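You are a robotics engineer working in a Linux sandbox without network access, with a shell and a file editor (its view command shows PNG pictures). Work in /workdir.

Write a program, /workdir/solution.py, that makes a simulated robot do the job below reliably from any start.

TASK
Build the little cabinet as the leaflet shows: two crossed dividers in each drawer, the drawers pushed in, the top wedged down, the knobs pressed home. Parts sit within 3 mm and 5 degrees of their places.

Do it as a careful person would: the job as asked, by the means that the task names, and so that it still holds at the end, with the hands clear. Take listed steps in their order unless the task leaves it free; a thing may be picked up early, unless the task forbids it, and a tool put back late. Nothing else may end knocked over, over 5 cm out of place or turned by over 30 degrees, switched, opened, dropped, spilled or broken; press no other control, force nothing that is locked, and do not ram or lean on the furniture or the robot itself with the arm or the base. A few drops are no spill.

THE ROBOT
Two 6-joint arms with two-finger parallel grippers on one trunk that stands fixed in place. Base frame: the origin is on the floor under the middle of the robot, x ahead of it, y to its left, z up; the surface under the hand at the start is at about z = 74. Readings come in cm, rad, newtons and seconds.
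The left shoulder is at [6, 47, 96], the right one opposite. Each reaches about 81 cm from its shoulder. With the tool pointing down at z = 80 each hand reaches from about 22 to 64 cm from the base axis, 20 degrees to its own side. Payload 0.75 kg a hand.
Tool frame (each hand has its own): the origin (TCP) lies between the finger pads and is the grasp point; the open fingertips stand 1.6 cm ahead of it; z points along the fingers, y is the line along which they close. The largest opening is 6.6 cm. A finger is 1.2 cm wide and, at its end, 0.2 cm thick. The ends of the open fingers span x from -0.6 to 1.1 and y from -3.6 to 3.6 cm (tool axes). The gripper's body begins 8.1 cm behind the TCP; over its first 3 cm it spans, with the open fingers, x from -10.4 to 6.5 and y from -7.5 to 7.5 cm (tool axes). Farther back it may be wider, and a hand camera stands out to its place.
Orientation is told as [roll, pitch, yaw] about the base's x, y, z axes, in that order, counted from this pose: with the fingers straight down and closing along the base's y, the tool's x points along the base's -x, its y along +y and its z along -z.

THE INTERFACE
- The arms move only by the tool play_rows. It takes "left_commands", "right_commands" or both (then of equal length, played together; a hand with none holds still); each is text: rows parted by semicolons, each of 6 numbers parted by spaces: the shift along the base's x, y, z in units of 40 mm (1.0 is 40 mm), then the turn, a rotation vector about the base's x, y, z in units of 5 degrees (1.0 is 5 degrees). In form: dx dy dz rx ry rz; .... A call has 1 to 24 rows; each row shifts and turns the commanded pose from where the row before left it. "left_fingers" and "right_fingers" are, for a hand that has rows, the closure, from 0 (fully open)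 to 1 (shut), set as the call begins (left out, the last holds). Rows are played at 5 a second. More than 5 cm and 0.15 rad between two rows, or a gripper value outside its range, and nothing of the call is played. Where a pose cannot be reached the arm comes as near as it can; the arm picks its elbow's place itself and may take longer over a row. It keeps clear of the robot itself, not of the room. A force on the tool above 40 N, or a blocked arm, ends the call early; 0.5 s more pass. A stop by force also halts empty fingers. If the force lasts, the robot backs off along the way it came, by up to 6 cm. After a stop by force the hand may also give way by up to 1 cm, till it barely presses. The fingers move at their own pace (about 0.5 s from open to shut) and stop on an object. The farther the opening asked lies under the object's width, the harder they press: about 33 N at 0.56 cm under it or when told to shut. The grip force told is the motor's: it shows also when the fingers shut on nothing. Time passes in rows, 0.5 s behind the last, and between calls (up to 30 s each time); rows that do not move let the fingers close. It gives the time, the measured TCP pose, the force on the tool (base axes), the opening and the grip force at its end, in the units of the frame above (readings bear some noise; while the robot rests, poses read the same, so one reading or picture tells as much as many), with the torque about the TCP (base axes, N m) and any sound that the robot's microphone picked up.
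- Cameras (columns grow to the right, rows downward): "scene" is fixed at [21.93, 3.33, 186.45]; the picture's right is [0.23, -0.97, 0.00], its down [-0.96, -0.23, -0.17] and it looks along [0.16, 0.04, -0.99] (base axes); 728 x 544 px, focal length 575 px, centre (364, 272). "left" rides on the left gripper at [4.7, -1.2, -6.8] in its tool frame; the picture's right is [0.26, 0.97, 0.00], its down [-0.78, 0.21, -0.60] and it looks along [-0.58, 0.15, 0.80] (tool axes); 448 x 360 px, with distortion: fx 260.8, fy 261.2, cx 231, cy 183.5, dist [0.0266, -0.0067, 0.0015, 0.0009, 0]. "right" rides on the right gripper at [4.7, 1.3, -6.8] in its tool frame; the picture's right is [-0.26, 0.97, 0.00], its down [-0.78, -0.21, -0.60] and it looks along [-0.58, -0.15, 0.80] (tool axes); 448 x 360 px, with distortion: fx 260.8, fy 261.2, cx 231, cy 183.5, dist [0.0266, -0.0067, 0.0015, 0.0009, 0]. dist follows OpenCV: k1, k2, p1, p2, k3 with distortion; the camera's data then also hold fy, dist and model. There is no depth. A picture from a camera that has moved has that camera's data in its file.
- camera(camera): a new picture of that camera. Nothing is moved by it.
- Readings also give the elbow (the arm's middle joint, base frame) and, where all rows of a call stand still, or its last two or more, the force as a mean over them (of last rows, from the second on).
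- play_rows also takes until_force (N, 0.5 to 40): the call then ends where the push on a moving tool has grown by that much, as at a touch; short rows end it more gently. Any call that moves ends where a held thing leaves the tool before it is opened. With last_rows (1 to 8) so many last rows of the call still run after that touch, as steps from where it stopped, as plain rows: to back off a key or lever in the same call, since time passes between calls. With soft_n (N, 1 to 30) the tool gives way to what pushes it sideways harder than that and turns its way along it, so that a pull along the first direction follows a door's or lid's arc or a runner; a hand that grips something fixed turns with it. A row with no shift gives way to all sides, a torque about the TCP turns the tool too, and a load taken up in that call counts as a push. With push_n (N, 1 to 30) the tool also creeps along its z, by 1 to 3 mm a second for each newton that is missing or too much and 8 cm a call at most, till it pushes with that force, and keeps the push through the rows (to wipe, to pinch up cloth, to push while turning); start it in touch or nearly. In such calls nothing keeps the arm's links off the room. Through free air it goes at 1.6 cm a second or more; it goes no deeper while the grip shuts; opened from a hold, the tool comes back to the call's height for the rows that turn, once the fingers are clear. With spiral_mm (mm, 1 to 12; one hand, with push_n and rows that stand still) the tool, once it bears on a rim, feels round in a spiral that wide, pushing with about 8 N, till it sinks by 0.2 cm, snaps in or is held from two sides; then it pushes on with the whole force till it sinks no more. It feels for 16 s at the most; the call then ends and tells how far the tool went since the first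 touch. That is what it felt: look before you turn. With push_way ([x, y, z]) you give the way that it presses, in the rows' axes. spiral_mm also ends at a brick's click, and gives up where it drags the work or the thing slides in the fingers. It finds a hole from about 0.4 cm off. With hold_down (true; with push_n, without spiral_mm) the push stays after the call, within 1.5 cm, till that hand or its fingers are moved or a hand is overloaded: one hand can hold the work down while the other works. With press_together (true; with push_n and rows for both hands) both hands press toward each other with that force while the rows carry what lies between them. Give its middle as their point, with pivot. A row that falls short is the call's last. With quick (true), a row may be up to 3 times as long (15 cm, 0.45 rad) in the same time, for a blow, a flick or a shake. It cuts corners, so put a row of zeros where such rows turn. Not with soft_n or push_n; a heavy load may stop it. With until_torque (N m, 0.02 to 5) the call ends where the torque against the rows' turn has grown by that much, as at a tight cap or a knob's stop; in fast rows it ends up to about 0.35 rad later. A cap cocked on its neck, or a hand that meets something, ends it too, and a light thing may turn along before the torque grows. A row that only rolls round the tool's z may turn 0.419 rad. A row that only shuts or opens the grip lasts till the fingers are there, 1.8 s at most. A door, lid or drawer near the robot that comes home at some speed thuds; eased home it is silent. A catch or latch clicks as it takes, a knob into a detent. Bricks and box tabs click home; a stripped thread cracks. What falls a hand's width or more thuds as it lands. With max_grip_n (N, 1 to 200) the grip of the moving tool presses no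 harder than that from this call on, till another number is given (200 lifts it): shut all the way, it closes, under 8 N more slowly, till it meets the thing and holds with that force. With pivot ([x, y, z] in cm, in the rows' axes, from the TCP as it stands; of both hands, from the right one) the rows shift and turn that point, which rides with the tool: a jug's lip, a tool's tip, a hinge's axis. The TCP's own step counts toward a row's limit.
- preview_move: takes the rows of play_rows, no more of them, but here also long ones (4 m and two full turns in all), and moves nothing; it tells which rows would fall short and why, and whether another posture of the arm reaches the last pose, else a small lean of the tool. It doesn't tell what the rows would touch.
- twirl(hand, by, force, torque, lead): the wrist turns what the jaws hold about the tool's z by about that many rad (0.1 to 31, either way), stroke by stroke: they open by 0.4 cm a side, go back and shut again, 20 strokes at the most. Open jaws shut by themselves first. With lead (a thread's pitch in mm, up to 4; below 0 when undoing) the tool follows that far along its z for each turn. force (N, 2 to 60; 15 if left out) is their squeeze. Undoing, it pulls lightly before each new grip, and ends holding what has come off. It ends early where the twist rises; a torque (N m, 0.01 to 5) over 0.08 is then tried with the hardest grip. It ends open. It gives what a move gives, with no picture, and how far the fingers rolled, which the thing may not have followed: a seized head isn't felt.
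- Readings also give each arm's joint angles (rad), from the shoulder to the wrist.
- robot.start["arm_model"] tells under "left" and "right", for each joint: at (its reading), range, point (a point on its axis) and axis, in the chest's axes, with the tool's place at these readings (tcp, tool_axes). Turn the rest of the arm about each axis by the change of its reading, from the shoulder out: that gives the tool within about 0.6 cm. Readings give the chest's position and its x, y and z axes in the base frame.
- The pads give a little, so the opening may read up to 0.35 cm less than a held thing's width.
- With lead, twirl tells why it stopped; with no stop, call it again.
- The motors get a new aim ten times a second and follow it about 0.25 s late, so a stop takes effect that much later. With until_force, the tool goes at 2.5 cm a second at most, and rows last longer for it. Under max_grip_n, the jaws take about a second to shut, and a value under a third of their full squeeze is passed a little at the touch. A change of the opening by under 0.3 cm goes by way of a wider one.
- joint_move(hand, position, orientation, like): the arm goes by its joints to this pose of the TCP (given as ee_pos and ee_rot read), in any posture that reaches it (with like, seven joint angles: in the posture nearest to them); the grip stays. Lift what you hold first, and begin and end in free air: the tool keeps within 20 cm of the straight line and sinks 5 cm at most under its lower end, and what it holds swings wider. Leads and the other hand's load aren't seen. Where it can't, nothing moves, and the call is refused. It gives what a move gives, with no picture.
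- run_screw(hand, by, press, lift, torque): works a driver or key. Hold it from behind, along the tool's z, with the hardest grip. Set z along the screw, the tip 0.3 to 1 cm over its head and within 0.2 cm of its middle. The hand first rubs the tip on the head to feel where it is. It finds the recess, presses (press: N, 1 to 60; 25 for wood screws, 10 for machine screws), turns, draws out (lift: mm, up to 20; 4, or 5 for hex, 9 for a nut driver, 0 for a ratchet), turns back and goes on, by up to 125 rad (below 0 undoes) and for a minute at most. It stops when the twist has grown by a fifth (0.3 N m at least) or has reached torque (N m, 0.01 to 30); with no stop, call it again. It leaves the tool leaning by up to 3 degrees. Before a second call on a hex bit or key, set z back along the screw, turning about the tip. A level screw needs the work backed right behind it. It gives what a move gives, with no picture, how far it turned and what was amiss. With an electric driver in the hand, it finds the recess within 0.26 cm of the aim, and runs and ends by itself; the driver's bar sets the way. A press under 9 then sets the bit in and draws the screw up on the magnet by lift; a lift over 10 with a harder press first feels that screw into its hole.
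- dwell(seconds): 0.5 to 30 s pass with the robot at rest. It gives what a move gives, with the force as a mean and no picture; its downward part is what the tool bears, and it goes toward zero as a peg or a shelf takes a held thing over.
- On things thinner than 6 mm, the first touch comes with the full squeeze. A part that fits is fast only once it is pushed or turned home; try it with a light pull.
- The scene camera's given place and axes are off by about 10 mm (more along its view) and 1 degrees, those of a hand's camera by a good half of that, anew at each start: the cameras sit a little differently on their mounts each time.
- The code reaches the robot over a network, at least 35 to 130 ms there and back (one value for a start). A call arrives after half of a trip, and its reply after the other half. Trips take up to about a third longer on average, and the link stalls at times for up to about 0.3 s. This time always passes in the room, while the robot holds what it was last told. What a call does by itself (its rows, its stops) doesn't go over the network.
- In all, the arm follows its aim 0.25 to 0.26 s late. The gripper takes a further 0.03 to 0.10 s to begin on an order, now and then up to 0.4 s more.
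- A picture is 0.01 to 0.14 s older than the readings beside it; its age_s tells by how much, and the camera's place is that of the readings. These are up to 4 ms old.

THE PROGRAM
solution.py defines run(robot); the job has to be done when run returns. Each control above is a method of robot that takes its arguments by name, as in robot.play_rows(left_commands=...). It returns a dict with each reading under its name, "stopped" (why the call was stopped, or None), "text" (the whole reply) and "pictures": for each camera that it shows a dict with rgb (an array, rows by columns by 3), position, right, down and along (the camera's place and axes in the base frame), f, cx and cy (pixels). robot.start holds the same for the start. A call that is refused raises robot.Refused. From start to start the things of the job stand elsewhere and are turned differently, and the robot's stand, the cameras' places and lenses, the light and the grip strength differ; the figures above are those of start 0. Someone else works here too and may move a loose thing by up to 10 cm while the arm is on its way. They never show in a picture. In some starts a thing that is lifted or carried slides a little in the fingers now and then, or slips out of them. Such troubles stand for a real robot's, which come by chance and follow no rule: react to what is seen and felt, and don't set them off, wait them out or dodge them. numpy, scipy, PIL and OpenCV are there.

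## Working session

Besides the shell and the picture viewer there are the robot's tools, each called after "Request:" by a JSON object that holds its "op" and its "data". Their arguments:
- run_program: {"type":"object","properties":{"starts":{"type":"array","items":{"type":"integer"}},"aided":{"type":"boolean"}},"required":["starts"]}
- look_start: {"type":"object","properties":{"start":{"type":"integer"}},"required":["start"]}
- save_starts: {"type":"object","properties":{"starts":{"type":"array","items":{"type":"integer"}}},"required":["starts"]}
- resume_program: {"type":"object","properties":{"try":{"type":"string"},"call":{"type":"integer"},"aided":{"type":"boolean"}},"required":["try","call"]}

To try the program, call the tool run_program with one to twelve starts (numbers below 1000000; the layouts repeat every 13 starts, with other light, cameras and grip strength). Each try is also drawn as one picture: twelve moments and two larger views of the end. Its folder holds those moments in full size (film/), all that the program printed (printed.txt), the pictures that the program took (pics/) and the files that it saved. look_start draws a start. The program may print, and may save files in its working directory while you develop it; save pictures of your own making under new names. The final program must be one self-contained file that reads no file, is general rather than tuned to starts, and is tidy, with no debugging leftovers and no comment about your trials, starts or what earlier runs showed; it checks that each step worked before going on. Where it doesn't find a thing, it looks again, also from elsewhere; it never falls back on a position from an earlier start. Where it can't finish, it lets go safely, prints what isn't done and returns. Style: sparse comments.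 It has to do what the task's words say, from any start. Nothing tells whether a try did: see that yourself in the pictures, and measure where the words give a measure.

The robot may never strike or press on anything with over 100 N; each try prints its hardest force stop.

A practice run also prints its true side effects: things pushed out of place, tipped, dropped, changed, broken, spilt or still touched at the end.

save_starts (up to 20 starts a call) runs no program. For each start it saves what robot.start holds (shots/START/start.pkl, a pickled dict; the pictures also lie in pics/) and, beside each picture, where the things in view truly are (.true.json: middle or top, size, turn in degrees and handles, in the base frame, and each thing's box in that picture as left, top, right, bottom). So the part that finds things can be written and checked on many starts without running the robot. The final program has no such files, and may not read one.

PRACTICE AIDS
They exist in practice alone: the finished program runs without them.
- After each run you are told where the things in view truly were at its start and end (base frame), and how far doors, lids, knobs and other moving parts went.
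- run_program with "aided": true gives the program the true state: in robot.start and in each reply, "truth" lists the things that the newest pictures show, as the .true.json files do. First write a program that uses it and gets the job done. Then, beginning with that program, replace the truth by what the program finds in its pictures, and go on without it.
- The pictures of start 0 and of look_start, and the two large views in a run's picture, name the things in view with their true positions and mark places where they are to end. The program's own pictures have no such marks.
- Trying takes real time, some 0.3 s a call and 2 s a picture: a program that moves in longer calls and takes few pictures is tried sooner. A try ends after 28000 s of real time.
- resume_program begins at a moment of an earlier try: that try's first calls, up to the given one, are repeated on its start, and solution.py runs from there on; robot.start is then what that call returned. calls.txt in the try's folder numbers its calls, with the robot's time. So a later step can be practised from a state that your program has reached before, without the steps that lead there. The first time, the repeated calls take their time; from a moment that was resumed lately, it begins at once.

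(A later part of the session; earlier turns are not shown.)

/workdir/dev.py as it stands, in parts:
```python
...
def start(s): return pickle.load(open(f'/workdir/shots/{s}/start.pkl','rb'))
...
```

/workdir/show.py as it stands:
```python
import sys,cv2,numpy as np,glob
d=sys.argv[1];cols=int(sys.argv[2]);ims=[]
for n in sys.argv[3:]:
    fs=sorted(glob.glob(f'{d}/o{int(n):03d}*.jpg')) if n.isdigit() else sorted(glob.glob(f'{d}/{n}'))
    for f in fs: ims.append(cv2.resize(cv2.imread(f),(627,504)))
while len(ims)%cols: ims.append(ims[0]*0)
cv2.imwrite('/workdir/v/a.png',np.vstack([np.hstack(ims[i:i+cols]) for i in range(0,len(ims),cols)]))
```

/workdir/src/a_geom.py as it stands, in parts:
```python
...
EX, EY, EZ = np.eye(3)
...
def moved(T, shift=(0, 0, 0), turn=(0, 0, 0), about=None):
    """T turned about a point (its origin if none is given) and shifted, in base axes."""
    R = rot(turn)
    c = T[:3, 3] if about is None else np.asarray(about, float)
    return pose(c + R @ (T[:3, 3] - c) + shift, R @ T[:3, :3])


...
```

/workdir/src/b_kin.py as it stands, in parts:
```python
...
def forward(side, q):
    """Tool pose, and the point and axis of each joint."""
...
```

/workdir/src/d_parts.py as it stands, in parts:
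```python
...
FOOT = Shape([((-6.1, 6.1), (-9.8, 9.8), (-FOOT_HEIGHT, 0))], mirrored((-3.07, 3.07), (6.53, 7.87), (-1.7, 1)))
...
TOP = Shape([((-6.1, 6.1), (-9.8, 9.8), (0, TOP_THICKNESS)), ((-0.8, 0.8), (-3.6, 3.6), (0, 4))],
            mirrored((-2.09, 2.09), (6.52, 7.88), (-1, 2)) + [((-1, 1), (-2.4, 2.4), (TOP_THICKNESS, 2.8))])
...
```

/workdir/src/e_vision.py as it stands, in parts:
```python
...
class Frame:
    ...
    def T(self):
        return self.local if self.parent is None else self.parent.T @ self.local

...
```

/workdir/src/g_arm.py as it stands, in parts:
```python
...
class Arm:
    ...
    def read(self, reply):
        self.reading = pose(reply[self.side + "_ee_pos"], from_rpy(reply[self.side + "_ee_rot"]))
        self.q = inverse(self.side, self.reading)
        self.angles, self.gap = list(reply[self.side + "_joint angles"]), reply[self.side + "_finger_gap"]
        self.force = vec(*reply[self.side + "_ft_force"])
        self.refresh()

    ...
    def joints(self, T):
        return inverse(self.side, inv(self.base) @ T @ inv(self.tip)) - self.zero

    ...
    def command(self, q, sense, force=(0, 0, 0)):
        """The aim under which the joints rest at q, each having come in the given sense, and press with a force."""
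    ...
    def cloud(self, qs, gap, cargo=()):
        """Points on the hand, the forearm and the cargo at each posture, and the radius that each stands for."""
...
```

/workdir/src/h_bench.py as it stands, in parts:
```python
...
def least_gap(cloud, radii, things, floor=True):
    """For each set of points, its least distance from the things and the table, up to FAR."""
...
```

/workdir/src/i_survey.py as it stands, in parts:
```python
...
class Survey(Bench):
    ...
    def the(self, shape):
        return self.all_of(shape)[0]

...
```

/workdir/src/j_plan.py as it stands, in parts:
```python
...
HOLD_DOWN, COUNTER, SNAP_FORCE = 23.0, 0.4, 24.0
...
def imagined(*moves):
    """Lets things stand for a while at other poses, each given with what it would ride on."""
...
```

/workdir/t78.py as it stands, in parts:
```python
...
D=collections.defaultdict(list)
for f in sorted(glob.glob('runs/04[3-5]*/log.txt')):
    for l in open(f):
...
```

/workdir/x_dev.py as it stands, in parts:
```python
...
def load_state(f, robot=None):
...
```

```bash
cd /workdir; python3 show.py runs/045_start40 3 205 206 207 208 209 210 213 214 215; ls runs/045_start40 | grep -v '^[ok][0-9]' | head -60; cat x_dev.py | head -120
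```

```text
calls.txt
cp_0035_begin.pkl
cp_0063_foot.pkl
cp_0093_sideL.pkl
cp_0120_sideR.pkl
cp_0155_back.pkl
cp_0191_div0l.pkl
cp_0219_div0s.pkl
cp_0248_div1l.pkl
cp_0284_div1s.pkl
cp_0340_div2l.pkl
cp_0369_div2s.pkl
cp_0416_drawer0.pkl
cp_0463_drawer1.pkl
cp_0511_drawer2.pkl
cp_0543_top.pkl
cp_0617_wedge1.pkl
cp_0677_wedge-1.pkl
cp_1078_knob1.pkl
cp_1164_knob2.pkl
cp_1177_check.pkl
film
film.png
log.txt
pics
printed.txt
solution.py
import pickle, os, sys, time, traceback, io, json
np.set_printoptions(precision=2, suppress=True, linewidth=200)
_G = globals()
def _names():
    N = {}
    for k, v in list(_G.items()):
        if isinstance(v, Shape) or (isinstance(v, type) and v.__module__ == Shape.__module__): N.setdefault(id(v), k)
    for k in ('SIDES', 'FINGERS'):
        for s in (1, -1): N[id(_G[k][s])] = f'{k}[{s}]'
    return N
def save_state(obj, f, robot=None):
    N = _names()
    class P(pickle.Pickler):
        def persistent_id(self, o):
            if o is robot and o is not None: return 'ROBOT'
            return N.get(id(o))
    with open(f, 'wb') as h: P(h, 4).dump(obj)
def load_state(f, robot=None):
    class U(pickle.Unpickler):
        def persistent_load(self, k): return robot if k == 'ROBOT' else eval(k, _G)
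    j = U(open(f, 'rb')).load()
    for a in j.arms: a.__dict__.setdefault('trail', []); a.__dict__.setdefault('adrift', False); a.__dict__.setdefault('angles', None); a.__dict__.setdefault('force', np.zeros(3)); a.__dict__.setdefault('mount', MOUNTS[a.side]); a.__dict__.setdefault('pictures', 0); a.__dict__.setdefault('reading', forward(a.side, a.q)[0])
    F = j.all_of(FOOT)
    for t in j.things + j.spots + j.fixtures:
        t.__dict__.setdefault('home', None)
        if 'seat' not in t.__dict__:
            t.seat = None
            if t.parent in F and t.shape is DRAWER: t.seat = drawer_seat(F[0], int(round(t.local[2, 3] / 4.6)))
            elif t.parent in F and t.shape is WEDGE: t.seat = wedge_seat(F[0], int(np.sign(t.local[1, 3])))
            elif t.parent and t.root in F: t.seat = Seat(t.local, t.parent)
    for t in j.things:
        if t.seat: t.seat.__dict__.setdefault('wobble', 0.06 if t.seat.tight else 0.012); t.seat.__dict__.setdefault('drifts', [])
    j.__dict__.setdefault('snaps', 0); j.__dict__.setdefault('lost', {}); j.__dict__.setdefault('fast', set())
    return j
def _vget(self):
    d = dict(self.__dict__); d.pop('image'); d['_maps'] = {}; return d
def _vset(self, d):
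    self.__dict__.update(d)
    self.image = cv2.GaussianBlur(self.rgb.astype(np.float32), (0, 0), 0.7)
    self.image *= 110 / max(50.0, float(np.percentile(self.image, 65)))
View.__getstate__, View.__setstate__ = _vget, _vset
def overlay(v, things, sc=1.4, step=4):
    im = cv2.resize(np.ascontiguousarray(v.rgb[:, :, ::-1]), None, fx=sc, fy=sc, interpolation=cv2.INTER_CUBIC)
    o = Outline(v, things, things, (), step)
    for p in (o.pixels + 0.5) * sc - 0.5: cv2.circle(im, (int(p[0] * 16), int(p[1] * 16)), 9, (255, 0, 0), -1, cv2.LINE_AA, 4)
    return im[::-1, ::-1].copy() if v.size[0] < 500 else im
def log(*a):
    with open('log.txt', 'a') as f: print(*a, file=f)
def start_number():
    try: return int(os.getcwd().split('start')[-1].split('/')[0].split('_')[0])
    except Exception: return None
_why = ['']
def _tinit(self, text): _why[0] = text; Exception.__init__(self, text)
Trouble.__init__ = _tinit
_Fall = Fall
class Fall(_Fall):
    def __init__(self, views, shape, point, things, table, rng):
        super().__init__(views, shape, point, things, table, rng); global LASTFALL; LASTFALL = (point, views); self.all = []
    def polished(self, T, level=False):
        r = super().polished(T, level); self.all.append(r); global DBG; DBG = sorted(self.all, key=lambda r: -r[0]); return r
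class Dev(Job):
    n = 0; looked = 0; calls = 0; t = 0.0; last = {}
    def take(self, reply):
        self.calls += 1; self.t = reply['time']; self.last = {k: v for k, v in reply.items() if k not in ('pictures', 'arm_model')}
        txt = reply.get('text', '')
        if reply.get('stopped') or any(w in txt.lower() for w in ('sound', 'click', 'thud', 'heard')):
            log('   !!', self.calls - 1, reply.get('stopped'), [l[:120] for l in txt.splitlines() if not l.startswith(('left', 'right', 'chest', 'time', 'stop'))])
        return super().take(reply)
    def view(self, arm=None):
        self.calls += 1
        robot = self.robot; dev = self
        class Spy:
            def camera(s, camera):
                r = robot.camera(camera=camera); dev.truth = r.get('truth') or []; return r
        self.robot = Spy()
        try: return super().view(arm)
        finally: self.robot = robot
    truth = []
    def true_of(self, x):
        key = x.name.split()[-1]; key = {'drawer': 'drawer box'}.get(key, key)
        c = [t for t in self.truth if t['name'].endswith(key) and norm(vec(*t['centre']) - middle_of(x)) < 3 and (x.shape not in (LONG_DIVIDER, SHORT_DIVIDER) or t['name'] == x.name)]
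        return min(c, key=lambda t: norm(vec(*t['centre']) - middle_of(x))) if c else None
    def versus(self, x, ref):
        t, r = self.true_of(x), ref and self.true_of(ref)
        if not t: return ''
        off = vec(*t['centre']) - middle_of(x) - ((vec(*r['centre']) - middle_of(ref)) * (1, 1, 0) if r else 0)
        z = apply(x.T, x.shape.corners)[:, 2]
        return 'TRUE-bel mm %s%s z %s/%s tilt %s' % (np.round(10 * off @ x.T[:3, :3]).astype(int), '' if r else '*', t['foot_top_z'], np.round([z.min(), z.max()], 1), t.get('tilt'))
    def say(self, *a): log('%5.0f c%-4d' % (self.t, self.calls - 1), *a)
    def learn(self, views, near=False):
        self.n += 1; t = time.process_time(); self.looked = self.calls
        keep = getattr(self, 'views', None); self.views = views
        save_state(self, f'k{self.n:03d}.pkl', self.robot)
        before = {x: x.T for x in self.things}
        m = super().learn(views, near)
        for k, v in enumerate(views):
            im = overlay(v, self.things); cv2.putText(im, f'{self.n} t={self.t:.0f}', (5, 18), 0, 0.5, (0, 255, 255), 1)
            cv2.imwrite(f'o{self.n:03d}{"abc"[k]}.jpg', im)
        who = ''.join('L' if v.frame is self.left.camera else 'R' if v.frame is self.right.camera else 'S' for v in views)
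        self.say(f' look {self.n}{who} {time.process_time() - t:.1f}s', ' '.join('%s %.2f(%.1f)' % (x.name.replace(' ', '_')[:8], s, 10 * np.linalg.norm(
            apply(x.T, x.shape.corners) - apply(before[x], x.shape.corners), axis=1).max()) for x, s in m.items() if s < 0.5 or np.abs(x.T - before[x]).max() > 0.035))
        return m
    def force(self, arm): return np.array(self.last[arm.side + '_ft_force'])
    def lag(self, arm, seat):
        s, b = super().lag(arm, seat)
        if getattr(self, 'lastlag', None) != (self.calls, self.n): self.say('   lag %.2f/%.1f' % (s, seat.depth), 'beside', np.round(10 * b, 1), 'deg', np.round(rotvec((inv(seat.T) @ arm.held.T)[:3, :3]) / DEG, 1), 'F', self.force(arm), self.versus(arm.held, seat.parent) if self.looked == self.calls else '')
        self.lastlag = (self.calls, self.n)
        return s, b
    def grasp(self, thing, plan):
        T = thing.T @ plan.like @ plan.grip.T
        self.say('GRASP', thing.name, plan.arm.side, 'cost %.2f lean %.0f short %.1f' % (plan.cost, math.acos(min(1, -T[2, 2])) / DEG, plan.short), 'tip', apply(plan.grip.T, FINGER_TIP), 'z', plan.grip.T[:3, 2], 'x', plan.grip.T[:3, 0])
        super().grasp(thing, plan)
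        D = thing.local @ plan.grip.T @ pose(FINGER_TIP)
        self.say('  closed gap', plan.arm.gap, 'grip', self.last[plan.arm.side + '_gripper_force'], 'off mm', 10 * (D[:3, 3] - FINGER_TIP))
    def face(self, thing, way, plan, *a):
        T = thing.T @ plan.grip.T
        self.say('FACE', thing.name, plan.arm.side, 'cost %.2f' % plan.cost, 'tip', apply(plan.grip.T, FINGER_TIP), 'z', plan.grip.T[:3, 2], 'x', plan.grip.T[:3, 0], 'strength %.0f' % plan.arm.strength(plan.arm.joints(T), thing.T[:3, :3] @ way))
        super().face(thing, way, plan, *a)
    def lean(self, arm, seat, beside):
        p = super().lean(arm, seat, beside)
```

View /workdir/v/a.png

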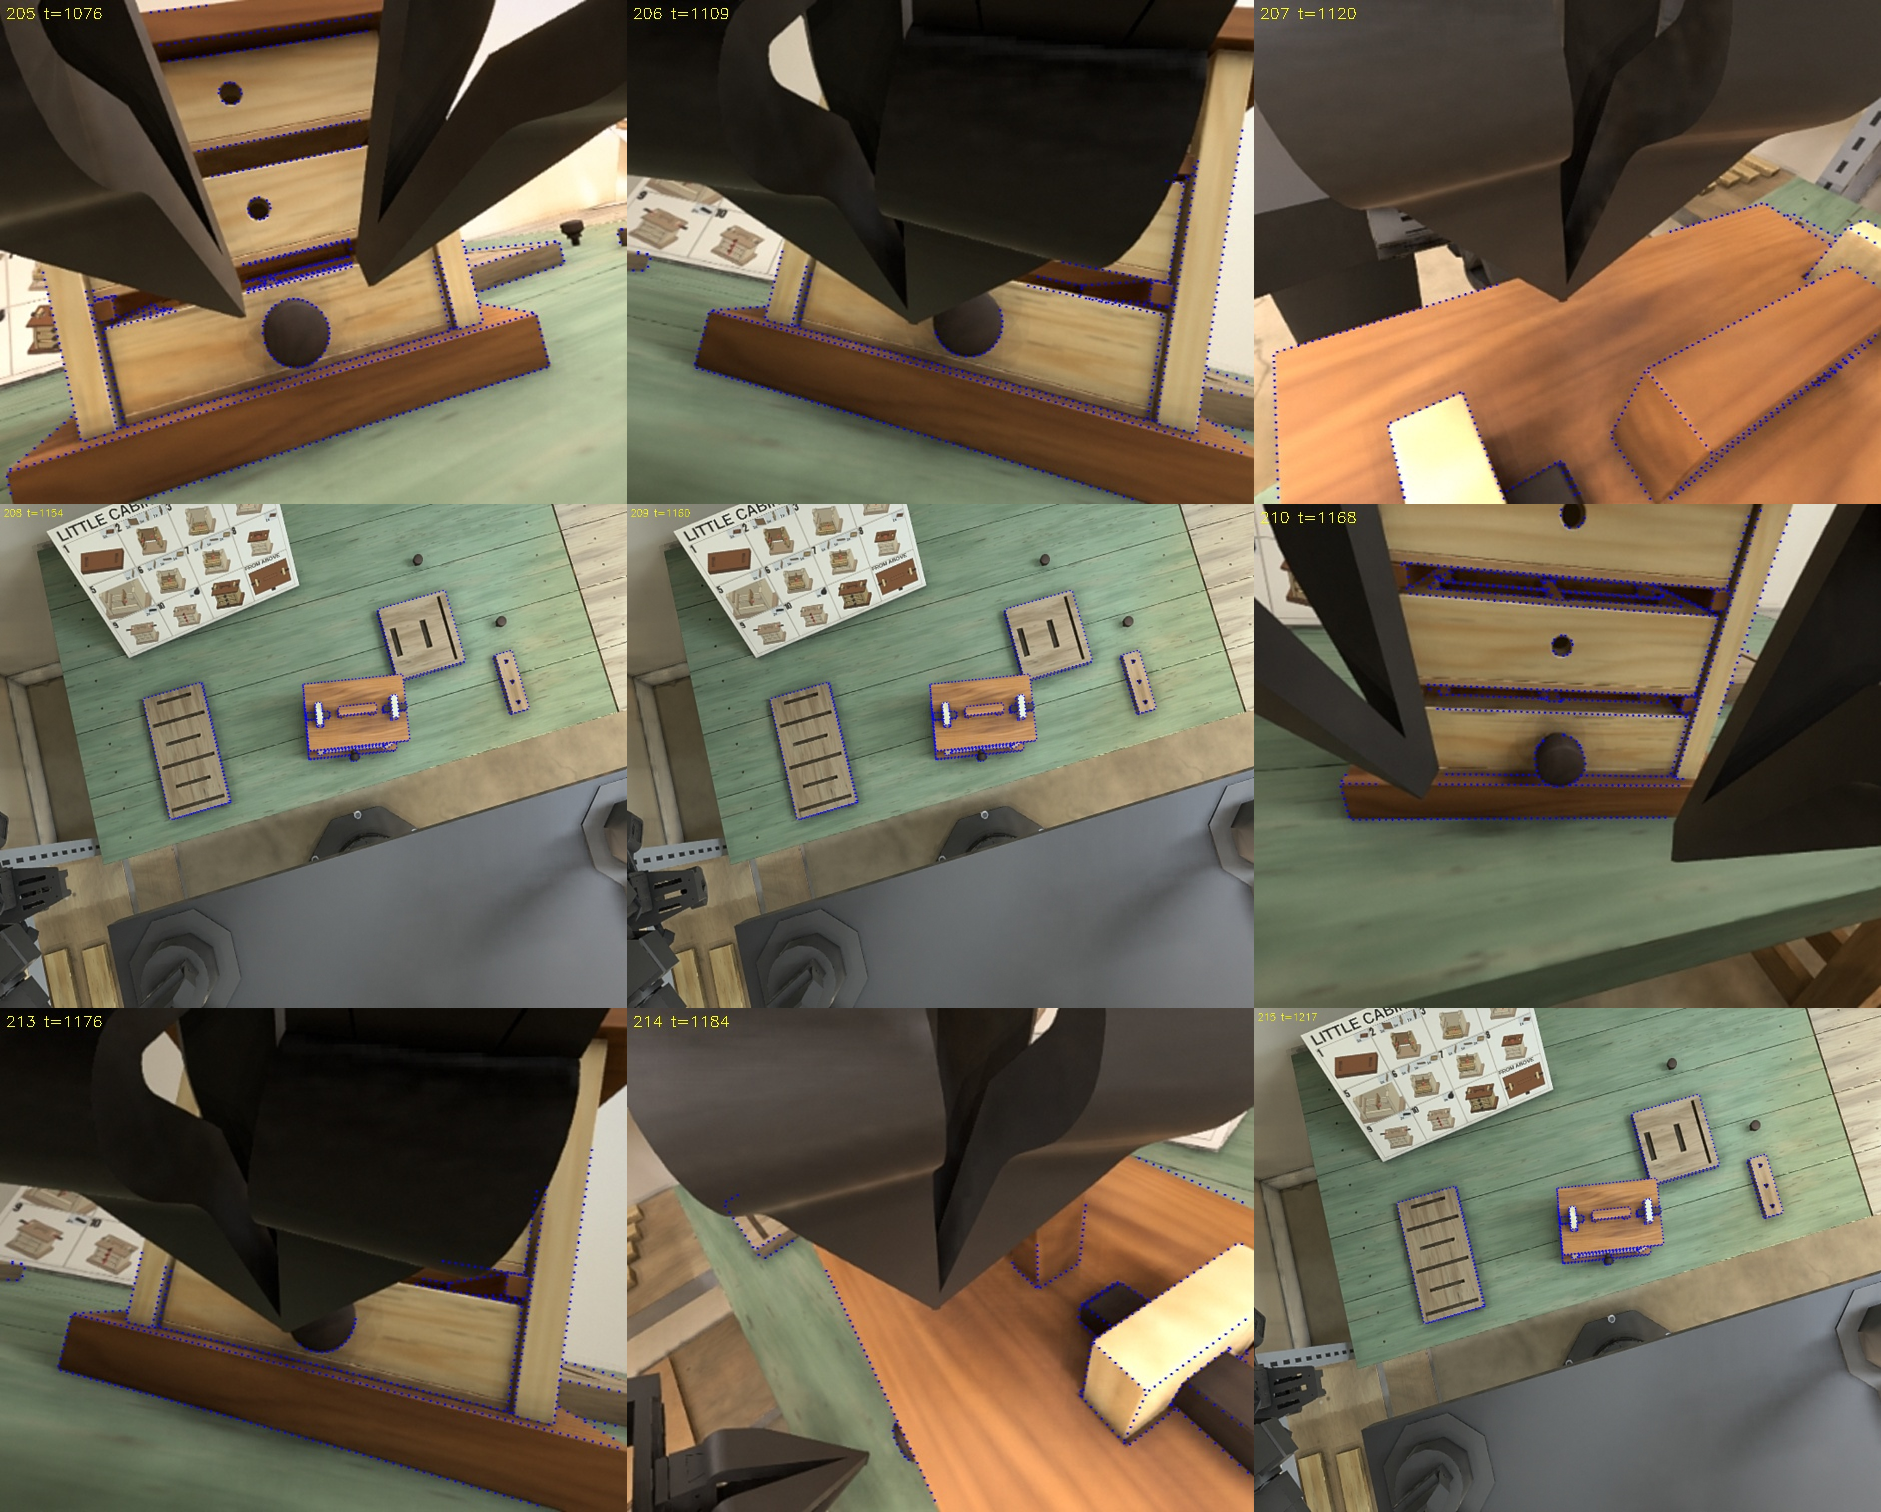

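```bash
cd /workdir; cat src/b_kin.py; cat dev.py | head -30; cat > t79.py <<'E'
exec(open('dev.py').read())
import pickle
print({k:[(np.round(j['range'],2)) for j in v['joints']] if 'joints' in v else v.keys() for k,v in start(100)['arm_model'].items()})
for n in (207,214):
    j=load_state(f'runs/045_start40/k{n}.pkl')
    L,R=j.left,j.right
    way=j.the(FOOT).T[:3,0]
    print('way',way,'qL',L.q,'ang',L.angles,'qR',R.q, L.tool.place, 'bias',L.bias)
    q=L.joints(moved(L.tool.T,1.6*way))
    for f in (0,5,12,22):
        c=L.command(q,0,f*way); print(f,c,forward('left',c)[0][:3,3])
E
OMP_NUM_THREADS=1 python3 t79.py
```

```text
UPPER_ARM, UPPER_BEND, FOREARM, HAND_LENGTH = math.hypot(5.955, 30.0), math.atan2(5.955, 30.0), 30.0, 19.98
SHOULDER = {"left": vec(6, 47, 96), "right": vec(6, -47, 96)}
JOINT_LOW = vec(-1.9, -1.6, 0.52, -2.9, 0.16, -3.0)
JOINT_HIGH = vec(1.9, 1.2, 2.9, 2.9, 2.1, 3.0)


def forward(side, q):
    """Tool pose, and the point and axis of each joint."""
    R0 = rot(EZ * q[0])
    R1 = R0 @ rot(EY * (q[1] + UPPER_BEND))
    R2 = R0 @ rot(EY * (q[1] + q[2]))
    R3 = R2 @ rot(EZ * q[3])
    R4 = R3 @ rot(EY * q[4])
    shoulder = SHOULDER[side]
    elbow = shoulder + R1[:, 2] * UPPER_ARM
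    wrist = elbow + R2[:, 2] * FOREARM
    T = pose(wrist + R4[:, 2] * HAND_LENGTH, R4 @ rot(EZ * q[5]))
    return (T, np.array([shoulder, shoulder, elbow, wrist, wrist, wrist]),
            np.array([EZ, R0[:, 1], R0[:, 1], R2[:, 2], R3[:, 1], R4[:, 2]]))


def inverse(side, T):
    """Joint angles, for one pose or for many, with the elbow up and the wrist bent down."""
    x, y, z = np.moveaxis(T[..., :3, 3] - HAND_LENGTH * T[..., :3, 2] - SHOULDER[side], -1, 0)
    bend = np.arccos(np.clip((x * x + y * y + z * z - UPPER_ARM ** 2 - FOREARM ** 2) / (2 * UPPER_ARM * FOREARM), -1, 1))
    q0, q2 = np.arctan2(y, x), bend + UPPER_BEND
    q1 = (np.arctan2(np.hypot(x, y), z) - UPPER_BEND
          - np.arctan2(FOREARM * np.sin(bend), UPPER_ARM + FOREARM * np.cos(bend)))
    c0, s0, c, s = np.cos(q0), np.sin(q0), np.cos(q1 + q2), np.sin(q1 + q2)
    M = np.stack([c0 * c, s0 * c, -s, -s0, c0, 0 * c, c0 * s, s0 * s, c], -1).reshape(*q0.shape, 3, 3) @ T[..., :3, :3]
    return np.stack([q0, q1, q2, np.arctan2(M[..., 1, 2], M[..., 0, 2]), np.arccos(np.clip(M[..., 2, 2], -1, 1)),
                     np.arctan2(M[..., 2, 1], -M[..., 2, 0])], -1)


def strain(qs):
    """How near a run of postures, or each of many runs, comes to the joints' limits; infinite if it passes them."""
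    margins = np.minimum(qs - JOINT_LOW, JOINT_HIGH - qs)
    possible = (margins.min((-2, -1)) > 0) & (np.ptp(qs, axis=-2).max(-1) < 1.5)
    return np.where(possible, np.exp(-np.abs(margins) / 0.12).sum(-1).max(-1), math.inf)


def jacobian(side, q):
    """Rows: shift of the TCP, then turn of the tool."""
    T, points, axes = forward(side, q)
    return np.vstack([np.cross(axes, T[:3, 3] - points).T, axes.T])
import pickle,json,glob,sys,os,time
import numpy as np
np.set_printoptions(precision=3,suppress=True,linewidth=170)
for _f in sorted(glob.glob('/workdir/src/*.py')):
    exec(compile(open(_f).read(),_f,'exec'))
def loadpic(f):
    f=f.replace('.png','')
    p=json.load(open(f+'.json'));p['rgb']=cv2.imread(f+'.png')[:,:,::-1].copy();return p
def start(s): return pickle.load(open(f'/workdir/shots/{s}/start.pkl','rb'))
def truth(s):
    seen={}
    for c in ['scene','left','right']:
        for t in json.load(open(f'/workdir/shots/{s}/pics/000_{c}.true.json'))['things']: seen[(t['name'],tuple(t['centre']))]=t
    return [seen[k] for k in sorted(seen)]
def draw(v,shown,things=None,sc=1.4,step=4,col=(255,0,0)):
    im=cv2.resize(np.ascontiguousarray(v.rgb[:,:,::-1]),None,fx=sc,fy=sc,interpolation=cv2.INTER_CUBIC)
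    o=Outline(v,shown,shown if things is None else things,(),step)
    for p in (o.pixels+0.5)*sc-0.5: cv2.circle(im,(int(p[0]*16),int(p[1]*16)),10,col,-1,cv2.LINE_AA,4)
    return im[::-1,::-1].copy() if v.size[0]<500 else im
def grid(ims,cols,out='/workdir/v/a.png'):
    ims=list(ims)
    while len(ims)%cols: ims.append(ims[0]*0)
    cv2.imwrite(out,np.vstack([np.hstack(ims[i:i+cols]) for i in range(0,len(ims),cols)]))
def label(im,t):
    cv2.putText(im,str(t),(5,18),0,0.5,(0,255,255),1);return im
def true_world(s):
    W=[];tr=truth(s)
    for t in tr:
        x,y,z=t['centre'];a=(t['yaw']+90)*DEG;n=t['name']
        if n=='cabinet foot': W.append(Frame(flat(x,y,76.2,a),None,FOOT,'foot'))
{'left': dict_keys(['at', 'range', 'point', 'axis', 'slides', 'tcp', 'tool_axes']), 'right': dict_keys(['at', 'range', 'point', 'axis', 'slides', 'tcp', 'tool_axes'])}
way [ 0.99 -0.17 -0.  ] qL [-1.37  0.71  1.86  1.59  0.93 -2.49] ang [1.365, 0.709, 0.0, 1.861, -1.59, 0.923, 2.492] qR [ 0.89  0.69  0.96  0.23  1.4  -1.87] [31.84  4.74 79.46] bias [-0.   -0.01  0.01  0.   -0.01 -0.  ]
0 [-1.33  0.69  1.84  1.61  0.9  -2.47] [32.73  3.51 80.94]
5 [-1.31  0.69  1.83  1.62  0.91 -2.47] [33.82  3.97 81.23]
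12 [-1.28  0.69  1.83  1.63  0.92 -2.47] [35.33  4.67 81.64]
22 [-1.23  0.69  1.82  1.64  0.93 -2.47] [37.46  5.77 82.23]
way [ 0.99 -0.17 -0.  ] qL [-1.37  0.73  1.81  1.53  0.94 -2.43] ang [1.372, 0.731, 0.0, 1.806, -1.527, 0.935, 2.424] qR [ 0.88  0.73  0.88  0.23  1.43 -0.28] [31.78  4.03 79.22] bias [0. 0. 0. 0. 0. 0.]
0 [-1.34  0.72  1.77  1.55  0.92 -2.4 ] [32.92  2.66 80.79]
5 [-1.31  0.72  1.77  1.56  0.93 -2.4 ] [34.05  3.13 81.09]
12 [-1.28  0.72  1.76  1.57  0.93 -2.4 ] [35.61  3.84 81.51]
22 [-1.23  0.71  1.76  1.58  0.94 -2.4 ] [37.8   4.96 82.11]
```

```bash
cd /workdir; cat > t80.py <<'E'
exec(open('dev.py').read())
m=start(100)['arm_model']
for k in m: print(k, m[k]['range'])
j=load_state(f'runs/045_start40/k208.pkl')
L,R=j.left,j.right
print(L.q,L.angles,L.tool.place,R.q,R.tool.place)
j=load_state(f'runs/045_start40/k210.pkl')
L,R=j.left,j.right
print(L.q,L.angles,L.tool.place,[np.round(q,2) for q in L.trail[-8:]])
j=load_state(f'runs/045_start40/k209.pkl')
L,R=j.left,j.right
print(L.q,L.angles,L.tool.place,[np.round(q,2) for q in L.trail[-8:]])
j=load_state(f'runs/045_start40/k207.pkl')
L,R=j.left,j.right
top=j.the(TOP);way=j.the(FOOT).T[:3,0]
qR=R.joints(moved(R.tool.T,-1.5*EZ)); qL=L.joints(moved(L.tool.T,1.6*way))
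for push in (0,5,12,22):
    cR=R.command(qR,0,-HOLD_DOWN*EZ-COUNTER*push*way); cL=L.command(qL,0,push*way)
    with R.imagined(cR):
        print(push,R.tool.place, least_gap(*L.cloud([cL],0),R.body,False))
E
OMP_NUM_THREADS=1 python3 t80.py; grep -n "HOLD_DOWN\|COUNTER" src/*.py | head -3; grep -h "bear F" runs/04[45]*/log.txt | wc -l; for f in runs/04[45]*/log.txt; do awk -v f=$f '/BEAR/{b=$0;n=0} /bear F/{n++; if(n==1) print f, b, $0}' $f; done | sed 's/runs\///; s/\/log.txt//' | awk '{print}' | cut -c1-170 | grep -v "moved \[ *-\?0\.[012]" 
```

```text
left [[-3.05433, 3.05433], [-1.81514, 1.22173], [0.0, 0.0], [0.03491, 3.10669], [-3.05433, 3.05433], [-1.8326, 2.19911], [-3.05433, 3.05433]]
right [[-3.05433, 3.05433], [-1.81514, 1.22173], [0.0, 0.0], [0.03491, 3.10669], [-3.05433, 3.05433], [-1.8326, 2.19911], [-3.05433, 3.05433]]
[ 0.43 -0.4   1.91  0.03  1.63  0.42] [-0.433, -0.394, 0.0, 1.909, -0.033, 1.634, -0.424] [ 27.69  56.8  107.58] [-0.21 -0.4   1.93  0.01  1.65 -0.21] [ 28.39 -52.15 107.07]
[-1.17  0.45  1.84  0.47  0.58 -1.01] [1.171, 0.449, 0.0, 1.84, -0.468, 0.581, 1.002] [29.17  5.53 82.18] [array([-1.36,  0.62,  2.02,  1.63,  0.92, -2.54]), array([-1.29,  0.54,  2.08,  1.69,  0.9 , -2.56]), array([-1.2 ,  0.01,  2.16,  0.16,  1.48, -1.73]), array([ 0.43, -0.4 ,  1.91,  0.03,  1.63,  0.42]), array([-1.2 ,  0.29,  1.87,  0.42,  0.7 , -0.96]), array([ 0.38, -0.33,  1.87,  0.09,  1.61,  0.23]), array([ 0.41, -0.44,  1.95,  0.04,  1.61,  0.4 ]), array([-1.2 ,  0.29,  1.87,  0.42,  0.7 , -0.96])]
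[ 0.41 -0.44  1.95  0.04  1.61  0.4 ] [-0.408, -0.436, 0.0, 1.95, -0.035, 1.609, -0.398] [ 27.25  56.02 107.36] [array([-1.2 ,  0.01,  2.16,  0.16,  1.48, -1.73]), array([-1.29,  0.54,  2.08,  1.69,  0.9 , -2.56]), array([-1.36,  0.62,  2.02,  1.63,  0.92, -2.54]), array([-1.29,  0.54,  2.08,  1.69,  0.9 , -2.56]), array([-1.2 ,  0.01,  2.16,  0.16,  1.48, -1.73]), array([ 0.43, -0.4 ,  1.91,  0.03,  1.63,  0.42]), array([-1.2 ,  0.29,  1.87,  0.42,  0.7 , -0.96]), array([ 0.38, -0.33,  1.87,  0.09,  1.61,  0.23])]
0 [37.04 -1.51 89.17] [2.65]
5 [36.3  -1.09 89.15] [1.79]
12 [35.26 -0.52 89.13] [1.03]
22 [33.75  0.26 89.11] [0.26]
src/j_plan.py:3:HOLD_DOWN, COUNTER, SNAP_FORCE = 23.0, 0.4, 24.0
src/l_press.py:12:            return -HOLD_DOWN * EZ - COUNTER * push * way
981
044_start103  1797 c1007 BEAR right strength 13.3  1798 c1008    bear F [-3.9  1.7 -1.5] moved [-0.   -0.07 -0.04] other [ 5.2 -3.3 24.9]
044_start31  1091 c681  BEAR right strength 15.8  1092 c682     bear F [-2.8  1.1 -2.6] moved [-0.   -0.01 -0.  ] other [ 3.1 -3.3 23.8]
044_start31  1371 c853  BEAR right strength 15.9  1372 c854     bear F [-5.   1.8 -0.9] moved [-0.   -0.   -0.01] other [ 1.6  0.  25.1]
044_start33  1417 c899  BEAR left strength 25.3  1418 c900     bear F [-3.8 -1.5 -0.9] moved [ 0.   -0.11 -0.05] other [ 5.2  3.1 26.1]
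044_start35  1380 c882  BEAR right strength 17.0  1381 c883     bear F [-4.4  1.8  0. ] moved [ 0.    0.01 -0.02] other [ 1.1 -1.1 20.6]
044_start38  1300 c853  BEAR right strength 12.9  1301 c854     bear F [-3.4  1.8 -1. ] moved [-0.   -0.02 -0.02] other [ 1.9 -2.7 23. ]
044_start39  1001 c628  BEAR left strength 24.1  1002 c629     bear F [-2.9 -1.1 -1.6] moved [0. 0. 0.] other [ 6.1  5.4 25.9]
044_start39  1232 c765  BEAR right strength 14.8  1233 c766     bear F [-2.8  4.2 -1.4] moved [-0.   -0.02 -0.03] other [ 1.9 -1.5 24.8]
044_start39  1284 c798  BEAR left strength 24.1  1284 c799     bear F [-4.7  0.9 -0.4] moved [-0.   -0.04 -0.  ] other [ 3.6  2.2 24.3]
044_start42  1467 c970  BEAR right strength 17.5  1468 c971     bear F [-4.9 -1.4 -1.9] moved [-0.   -0.01  0.01] other [-0.5  0.3 23.3]
044_start45  1255 c752  BEAR right strength 21.7  1256 c753     bear F [-1.1 -1.3  0. ] moved [ 1.03 -0.66  0.09] other [ 0.1 -0.2 25.1]
044_start45  1350 c790  BEAR right strength 21.4  1352 c791     bear F [ -8.4 -11.4   1.2] moved [0.64 0.54 1.65] other [ 0.6  0.4 24.4]
044_start47  1448 c874  BEAR right strength 17.1  1448 c875     bear F [-3.3  5.1 -2. ] moved [-0.   -0.   -0.01] other [ 0.   1.7 25.5]
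044_start47  1502 c907  BEAR left strength 23.1  1503 c908     bear F [-3.8 -0.2 -1. ] moved [ 0.   -0.07  0.  ] other [-1.7 -3.  19.9]
045_start103  1563 c1088 BEAR left strength 34.3  1564 c1089    bear F [-3.8 -0.4 -2.1] moved [0. 0. 0.] other [ 7.5  6.  25.8]
045_start112  1325 c798  BEAR right strength 26.8  1326 c799     bear F [-5.   0.1 -2.2] moved [-0.    0.01  0.  ] other [ 2.2 -0.5 24.7]
045_start112  1521 c908  BEAR right strength 26.7  1522 c909     bear F [-4.1 -1.8 -2.7] moved [-0.   -0.01 -0.01] other [ 0.3  1.4 22.5]
045_start40  1129 c750  BEAR left strength 24.4  1130 c751     bear F [ 0.9 -3.1 -1.4] moved [1.02 1.45 0.36] other [ 0.2 -1.2 22.8]
045_start40  1193 c781  BEAR left strength 24.5  1194 c782     bear F [ 0.1 -3.3 -3.7] moved [1.09 1.42 0.18] other [ 0.7  0.2 24.1]
045_start40  1258 c814  BEAR left strength 24.4  1258 c815     bear F [-0.9  0.2 -2. ] moved [ 1.22  1.41 -0.03] other [-1.3 -2.8 21.3]
045_start40  1319 c840  BEAR left strength 24.0  1320 c841     bear F [-0.4  0.7 -2.5] moved [0.85 1.3  0.31] other [-0.9 -2.8 23. ]
045_start40  1379 c865  BEAR left strength 24.3  1380 c866     bear F [-1.1  0.3 -2.9] moved [0.69 1.53 0.29] other [ 1.5 -0.9 22.5]
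045_start40  1443 c892  BEAR left strength 24.1  1444 c893     bear F [ 0.  -0.6 -2.4] moved [0.7  1.71 0.11] other [ 1.7 -0.4 24.1]
045_start40  1585 c971  BEAR left strength 24.6  1587 c972     bear F [ 1.7 -3.3 -2.8] moved [ 1.12  1.08 -0.36] other [ 3.8  1.3 26.6]
045_start40  1724 c1036 BEAR left strength 34.2  1725 c1037    bear F [ 0.7 -3.9 -2.4] moved [-0.9   1.49  0.72] other [ 4.5  2.8 25.1]
045_start42  1165 c741  BEAR right strength 16.2  1166 c742     bear F [-3.5  0.6 -0.8] moved [-0.   -0.03  0.02] other [ 6.2 -6.3 25.5]
045_start42  1497 c920  BEAR right strength 16.1  1498 c921     bear F [-5.4  2.6 -2.4] moved [-0. -0. -0.] other [-3.9  0.7 21.2]
045_start42  1553 c953  BEAR left strength 26.7  1554 c954     bear F [-3.3 -1.5 -1.5] moved [0.37 0.12 0.13] other [ 3.5  2.7 24.1]
045_start45  1146 c729  BEAR right strength 22.1  1147 c730     bear F [-3.2  2.1 -2.6] moved [ 0.    0.   -0.01] other [ 1.9  0.  27.1]
045_start45  1360 c850  BEAR right strength 22.5  1361 c851     bear F [-5.1  0.2 -1.2] moved [ 0.    0.01 -0.01] other [-2.4  1.9 23.8]
045_start52  1113 c718  BEAR left strength 29.4  1114 c719     bear F [-3.5 -0.9 -2. ] moved [-0.    0.02 -0.01] other [ 5.2  3.1 24.9]
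045_start52  1214 c775  BEAR right strength 13.1  1216 c776     bear F [-3.6  3.8 -2.8] moved [-0.    0.01 -0.02] other [-0.3  0.8 21.6]
045_start52  1379 c869  BEAR right strength 13.3  1380 c870     bear F [-4.3 -1.  -1. ] moved [-0.   -0.01 -0.01] other [ 1.1 -1.2 24.9]
045_start52  1430 c900  BEAR left strength 29.2  1431 c901     bear F [-3.3  1.4 -1.6] moved [-0.   -0.04 -0.01] other [ 1.2 -1.2 24.4]
045_start54  1208 c792  BEAR right strength 17.7  1209 c793     bear F [-4.5  0.1 -2.2] moved [0. 0. 0.] other [-0.2  1.6 22.1]
045_start54  1370 c888  BEAR right strength 16.7  1371 c889     bear F [-4.5  1.  -2.6] moved [-0.    0.01 -0.  ] other [ 1.3  0.  25. ]
045_start54  1525 c981  BEAR right strength 17.6  1526 c982     bear F [-5.2 -2.8 -1.4] moved [-0.  0. -0.] other [ 3.6 -0.6 24.4]
045_start59  1122 c702  BEAR right strength 18.8  1123 c703     bear F [-5.8 -3.  -0.5] moved [-0.    0.    0.01] other [ 0.3  0.8 22.8]
045_start59  1188 c737  BEAR left strength 20.7  1188 c738     bear F [-3.6 -2.7 -1.1] moved [0.75 0.46 0.04] other [ 1.5  1.5 25.2]
045_start59  1279 c792  BEAR right strength 18.9  1280 c793     bear F [-4.7  0.3 -1.8] moved [-0.    0.01 -0.01] other [ 2.5 -2.3 24.1]
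045_start59  1429 c876  BEAR right strength 17.8  1430 c877     bear F [-6.2 -3.3 -2.3] moved [-0.    0.01 -0.  ] other [ 2.6 -1.8 23.3]
045_start62  1594 c954  BEAR right strength 15.1  1596 c955     bear F [-3.8  2.3 -2.2] moved [-0.    0.01 -0.01] other [-2.3  3.1 21.1]
045_start62  1644 c982  BEAR left strength 22.9  1645 c983     bear F [-3.1 -0.1 -0.5] moved [ 0.   -0.01 -0.03] other [ 4.4  3.2 25.4]
```

```bash
cd /workdir; grep -v ' look ' runs/045_start40/log.txt | cut -c1-180 | awk '/===== knob1/,0' | grep -v "lag \|in hand" | head -70; grep -c '!!' runs/04[45]*/log.txt | tr '\n' ' '; grep -h '!!' runs/04[345]*/log.txt | grep -v "snap" | cut -c1-150
```

```text
 1449 c896  ===== knob1
 1454 c899  GRASP knob right cost 2.56 lean 45 short 0.0 tip [-0.96  0.   -0.39] z [ 0.71  0.   -0.71] x [-0.71  0.   -0.71]
 1468 c906    closed gap 2.02 grip 32.9 off mm [-1.03  0.    0.61]
 1503 c923     lean [0. 9. 0.] sunk 0.00 F [-2.4  6.3 -2.8]
 1510 c931     lean [0. 0. 0.] sunk 0.30 F [-4.1  2.4 -0.8]
 1510 c931  FACE top left cost 7.70 tip [-3.87  3.2   1.55] z [-0.35 -0.61 -0.71] x [ 0.35  0.61 -0.71] strength 34
 1525 c939  BEAR right strength 16.7
 1526 c940     bear F [-3.9  4.3 -1.5] moved [-0.01  0.05 -0.01] other [ 6.2 -5.  31.3]
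 1527 c941     bear F [-5.   7.  -1.6] moved [ 0.03  0.06 -0.06] other [ 8.2 -7.3 31. ]
 1528 c942     bear F [-7.4 -1.1 -2.8] moved [ 0.09  0.04 -0.02] other [ 6.1 -6.7 30.7]
 1529 c943     bear F [-8.4  5.1 -2.4] moved [ 0.11  0.04 -0.01] other [ 6.5 -6.1 28.9]
 1530 c944     bear F [-9.8  8.  -2.3] moved [0.18 0.03 0.  ] other [12.1 -8.5 31.7]
 1531 c945     bear F [-11.8   3.   -1.7] moved [0.21 0.04 0.02] other [ 9.3 -7.4 31. ]
 1532 c946     bear F [-13.1   4.5  -2.4] moved [0.34 0.01 0.02] other [13.4 -9.1 30.8]
 1533 c947     bear F [-14.3   6.9  -1.6] moved [0.41 0.03 0.09] other [12.9 -7.2 30.4]
 1534 c948     bear F [0.  5.2 0.1] moved [ 0.41 -0.07  0.07] other [ 5.1 -5.9 32.1]
 1535 c949     bear F [-1.8  0.3  1.3] moved [ 0.41 -0.05  0.06] other [ 5.3 -5.3 32. ]
 1541 c954  FACE knob left cost 0.98 tip [-2.09  0.   -0.16] z [ 0.87  0.   -0.5 ] x [ 0. -1. -0.] strength 24
 1565 c959  FACE top right cost 2.89 tip [-3.78 -3.37  1.29] z [-0.25  0.43 -0.87] x [-0.87 -0.5  -0.  ] strength 31
 1585 c971  BEAR left strength 24.6
 1587 c972     bear F [ 1.7 -3.3 -2.8] moved [ 1.12  1.08 -0.36] other [ 3.8  1.3 26.6]
 1588 c973     bear F [ 0.7 -3.9 -2.7] moved [ 1.08  1.77 -1.26] other [ 0.9  1.9 25.7]
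 1591 c975  RECOVER False the knob does not snap home [0.03, 0.0]
 1622 c988  RECOVER True the foot has been moved [6.63, 6.62]
 1645 c998  FACE knob left cost 0.77 tip [-2.09  0.   -0.16] z [ 0.87  0.   -0.5 ] x [ 0. -1. -0.] strength 33
 1654 c1002 FACE top right cost 1.69 tip [-3.79 -3.35  1.25] z [-0.13  0.22 -0.97] x [-0.87 -0.5  -0.  ] strength 32
 1673 c1012 RECOVER False the left arm cannot reach [0.02, 0.0]
 1698 c1023 FACE knob left cost 0.73 tip [-2.09  0.   -0.16] z [ 0.87  0.   -0.5 ] x [-0.  1. -0.] strength 33
 1703 c1025 FACE top right cost 2.01 tip [-4.16 -3.48  1.44] z [-0.43  0.25 -0.87] x [-0.88 -0.31  0.35] strength 31
 1724 c1036 BEAR left strength 34.2
 1725 c1037    bear F [ 0.7 -3.9 -2.4] moved [-0.9   1.49  0.72] other [ 4.5  2.8 25.1]
 1727 c1038    bear F [ 1.6 -1.6 -1.9] moved [-2.23  3.03  1.05] other [-0.2  0.9 23.9]
 1732 c1040 RECOVER True the knob does not snap home [0.0, 0.0]
   !! 1045 stopped in row 6 (left hand): the force on the tool passed its limit at 47 N (the readings are from after the stop); the commanded pose is now the measured one []
 1747 c1045 RECOVER False a move failed: stopped in row 6 (left hand): the force on the tool passed its limit at 47 N (the readings are from after the stop); the commanded pose is 
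 1758 c1052 FACE knob left cost 0.72 tip [-2.09  0.   -0.16] z [ 0.87  0.   -0.5 ] x [-0.  1. -0.] strength 33
 1762 c1054 FACE top right cost 4.19 tip [-4.07 -3.29  1.45] z [-0.43  0.25 -0.87] x [ 0.75 -0.43 -0.5 ] strength 31
 1782 c1067 BEAR left strength 32.8
 1783 c1068    bear F [-4.1  0.7 -1.4] moved [ 0.01 -0.05  0.  ] other [ 0.6 -0.4 22.3]
 1784 c1069    bear F [-7.6  2.5 -1.6] moved [ 0.02 -0.09  0.02] other [-1.5 -4.1 20.7]
 1785 c1070    bear F [-9.7  1.9 -0.8] moved [ 0.05 -0.07  0.06] other [ 6.4  1.5 24.7]
 1786 c1071    bear F [-12.4   4.3  -0.3] moved [ 0.06 -0.08  0.09] other [ 7.   1.2 25.2]
 1787 c1072    bear F [-13.9   5.6  -0.3] moved [ 0.08 -0.03  0.08] other [ 1.2 -5.2 20.4]
 1788 c1073    bear F [-15.   4.   1.] moved [ 0.29 -0.07  0.19] other [ 9.4  0.2 25. ]
   !! 1074 None ['heard: snap']
 1789 c1074    bear F [-18.5   8.3   1.6] moved [ 0.4  -0.11  0.32] other [ 4.9 -6.6 21.7]
 1790 c1075    bear F [-1.1  1.3 -0.5] moved [ 0.36 -0.13  0.26] other [-4.3 -2.9 20.4]
 1794 c1078 ===== knob2
 1802 c1082 GRASP knob right cost 3.25 lean 45 short 0.0 tip [-0.96  0.1  -0.38] z [ 0.71  0.18 -0.68] x [ 0.71 -0.18  0.68]
 1813 c1089   closed gap 2.07 grip 32.4 off mm [1.46 0.   0.39]
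 1847 c1107    lean [0. 9. 0.] sunk 0.00 F [-1.2 10.5  0.6]
 1854 c1115    lean [0. 0. 0.] sunk 0.27 F [-4.1 -2.7 -0.9]
 1854 c1115 FACE top left cost 5.33 tip [-3.92  3.16  1.54] z [-0.   -0.71 -0.71] x [ 0.71  0.5  -0.5 ] strength 35
 1865 c1121 BEAR right strength 14.4
 1866 c1122    bear F [-3.7  4.5 -0.9] moved [ 0.01 -0.    0.01] other [ 2.2 -1.7 23.6]
 1867 c1123    bear F [-1.8 10.7 -1.8] moved [ 0.06 -0.04 -0.18] other [ 3.2 -1.9 23.6]
 1868 c1124    bear F [-7.7  0.5 -2.9] moved [ 0.09 -0.06 -0.1 ] other [ 5.2 -3.8 24.3]
 1869 c1125    bear F [-6.9  1.3 -3.3] moved [ 0.12 -0.05 -0.05] other [ 4.4 -2.9 25.9]
 1870 c1126    bear F [-9.5  1.6 -2.6] moved [ 0.16 -0.05 -0.03] other [ 3.9 -1.8 23.2]
 1871 c1127    bear F [-9.2  8.3 -3.4] moved [ 0.2  -0.04 -0.01] other [ 5.9 -3.  24. ]
 1872 c1128    bear F [-10.2   7.7  -3.5] moved [ 0.21 -0.06 -0.02] other [ 6.7 -5.1 24.7]
 1873 c1129    bear F [-11.4   8.1  -3.3] moved [ 0.24 -0.06 -0.01] other [ 6.7 -4.3 25.5]
 1874 c1130    bear F [ 0.9 -0.4 -2.1] moved [ 0.18 -0.18  0.03] other [-1.2 -0.4 22.1]
 1875 c1131    bear F [-2.6 -1.7 -0.1] moved [ 0.19 -0.13  0.  ] other [-1.1 -1.  23. ]
 1882 c1136 FACE knob left cost 0.78 tip [-2.09  0.   -0.16] z [ 0.87  0.   -0.5 ] x [ 0. -1. -0.] strength 31
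 1900 c1141 FACE top right cost 4.27 tip [-3.95 -3.11  1.44] z [-0.43  0.25 -0.87] x [-0.18  0.92  0.35] strength 30
 1919 c1152 BEAR left strength 32.1
 1920 c1153    bear F [-2.4 -0.6 -1.1] moved [ 0.07 -0.   -0.01] other [ 2.2  1.6 23.7]
 1921 c1154    bear F [-5.2  1.6 -2.2] moved [ 0.12 -0.03  0.06] other [ 3.2  0.7 23.1]
 1922 c1155    bear F [-8.5  4.3 -1.3] moved [ 0.14 -0.05  0.09] other [ 1.9 -2.4 21.7]
runs/044_start103/log.txt:3 runs/044_start112/log.txt:0 runs/044_start31/log.txt:3 runs/044_start33/log.txt:3 runs/044_start35/log.txt:4 runs/044_start38/log.txt:3 runs/044_start39/log.txt:3 runs/044_start40/log.txt:1 runs/044_start41/log.txt:3 runs/044_start42/log.txt:3 runs/044_start45/log.txt:10 runs/044_start47/log.txt:3 runs/045_start103/log.txt:3 runs/045_start112/log.txt:3 runs/045_start31/log.txt:0 runs/045_start40/log.txt:5 runs/045_start42/log.txt:3 runs/045_start45/log.txt:3 runs/045_start52/log.txt:3 runs/045_start54/log.txt:3 runs/045_start56/log.txt:8 runs/045_start59/log.txt:3 runs/045_start61/log.txt:10 runs/045_start62/log.txt:3    !! 847 stopped in row 2 (right hand): the arm was blocked; the commanded pose is now the measured one []
   !! 653 stopped in row 7 (right hand): the held thing left the tool; the commanded pose is now the measured one ['heard: thud']
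   !! 128 stopped in row 1 (right hand): the held thing left the tool; the commanded pose is now the measured one []
   !! 512 stopped in row 15 (right hand): the force on the tool passed its limit at 52 N (the readings are from after the stop); the commanded pose is
   !! 631 stopped in row 21 (right hand): the held thing left the tool; the commanded pose is now the measured one ['heard: thud']
   !! 640 stopped in row 7 (right hand): the force on the tool passed its limit at 48 N (the readings are from after the stop); the commanded pose is 
   !! 649 stopped in row 7 (right hand): the force on the tool passed its limit at 46 N (the readings are from after the stop); the commanded pose is 
   !! 658 stopped in row 7 (right hand): the force on the tool passed its limit at 47 N (the readings are from after the stop); the commanded pose is 
   !! 667 stopped in row 7 (right hand): the force on the tool passed its limit at 44 N (the readings are from after the stop); the commanded pose is 
   !! 671 stopped in row 11 (right hand): the force on the tool passed its limit at 44 N (the readings are from after the stop); the commanded pose is
   !! 712 stopped in row 19 (right hand): the held thing left the tool; the commanded pose is now the measured one ['heard: thud']
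   !! 838 stopped in row 4 (right hand): the force on the tool passed its limit at 60 N (the readings are from after the stop); the commanded pose is 
   !! 761 stopped in row 7 (left hand): the force on the tool passed its limit at 48 N (the readings are from after the stop); the commanded pose is n
   !! 791 stopped in row 5 (left hand): the force on the tool passed its limit at 43 N (the readings are from after the stop); the commanded pose is n
   !! 1045 stopped in row 6 (left hand): the force on the tool passed its limit at 47 N (the readings are from after the stop); the commanded pose is 
   !! 499 stopped in row 14 (left hand): the held thing left the tool; the commanded pose is now the measured one []
   !! 500 None ['heard: thud, thud']
   !! 903 stopped in row 11 (left hand): the force on the tool passed its limit at 40 N (the readings are from after the stop); the commanded pose is 
   !! 908 stopped in row 11 (left hand): the force on the tool passed its limit at 40 N (the readings are from after the stop); the commanded pose is 
   !! 917 stopped in row 12 (left hand): the force on the tool passed its limit at 40 N (the readings are from after the stop); the commanded pose is 
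   !! 922 stopped in row 10 (left hand): the force on the tool passed its limit at 40 N (the readings are from after the stop); the commanded pose is 
   !! 1627 stopped in row 3 (right hand): the force on the tool passed its limit at 46 N (the readings are from after the stop); the commanded pose is
   !! 1646 stopped in row 3 (right hand): the force on the tool passed its limit at 40 N (the readings are from after the stop); the commanded pose is
   !! 1690 stopped in row 3 (left hand): the force on the tool passed its limit at 41 N (the readings are from after the stop); the commanded pose is 
   !! 1804 stopped in row 3 (right hand): the force on the tool passed its limit at 40 N (the readings are from after the stop); the commanded pose is
   !! 1815 stopped in row 4 (right hand): the force on the tool passed its limit at 40 N (the readings are from after the stop); the commanded pose is
   !! 1834 stopped in row 4 (right hand): the force on the tool passed its limit at 40 N (the readings are from after the stop); the commanded pose is
   !! 2005 stopped in row 10 (left hand): the force on the tool passed its limit at 40 N (the readings are from after the stop); the commanded pose is
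   !! 2092 stopped in row 4 (right hand): the force on the tool passed its limit at 41 N (the readings are from after the stop); the commanded pose is
   !! 2174 stopped in row 3 (right hand): the force on the tool passed its limit at 40 N (the readings are from after the stop); the commanded pose is
   !! 2241 stopped in row 12 (right hand): the held thing left the tool; the commanded pose is now the measured one ['heard: thud, thud']
```

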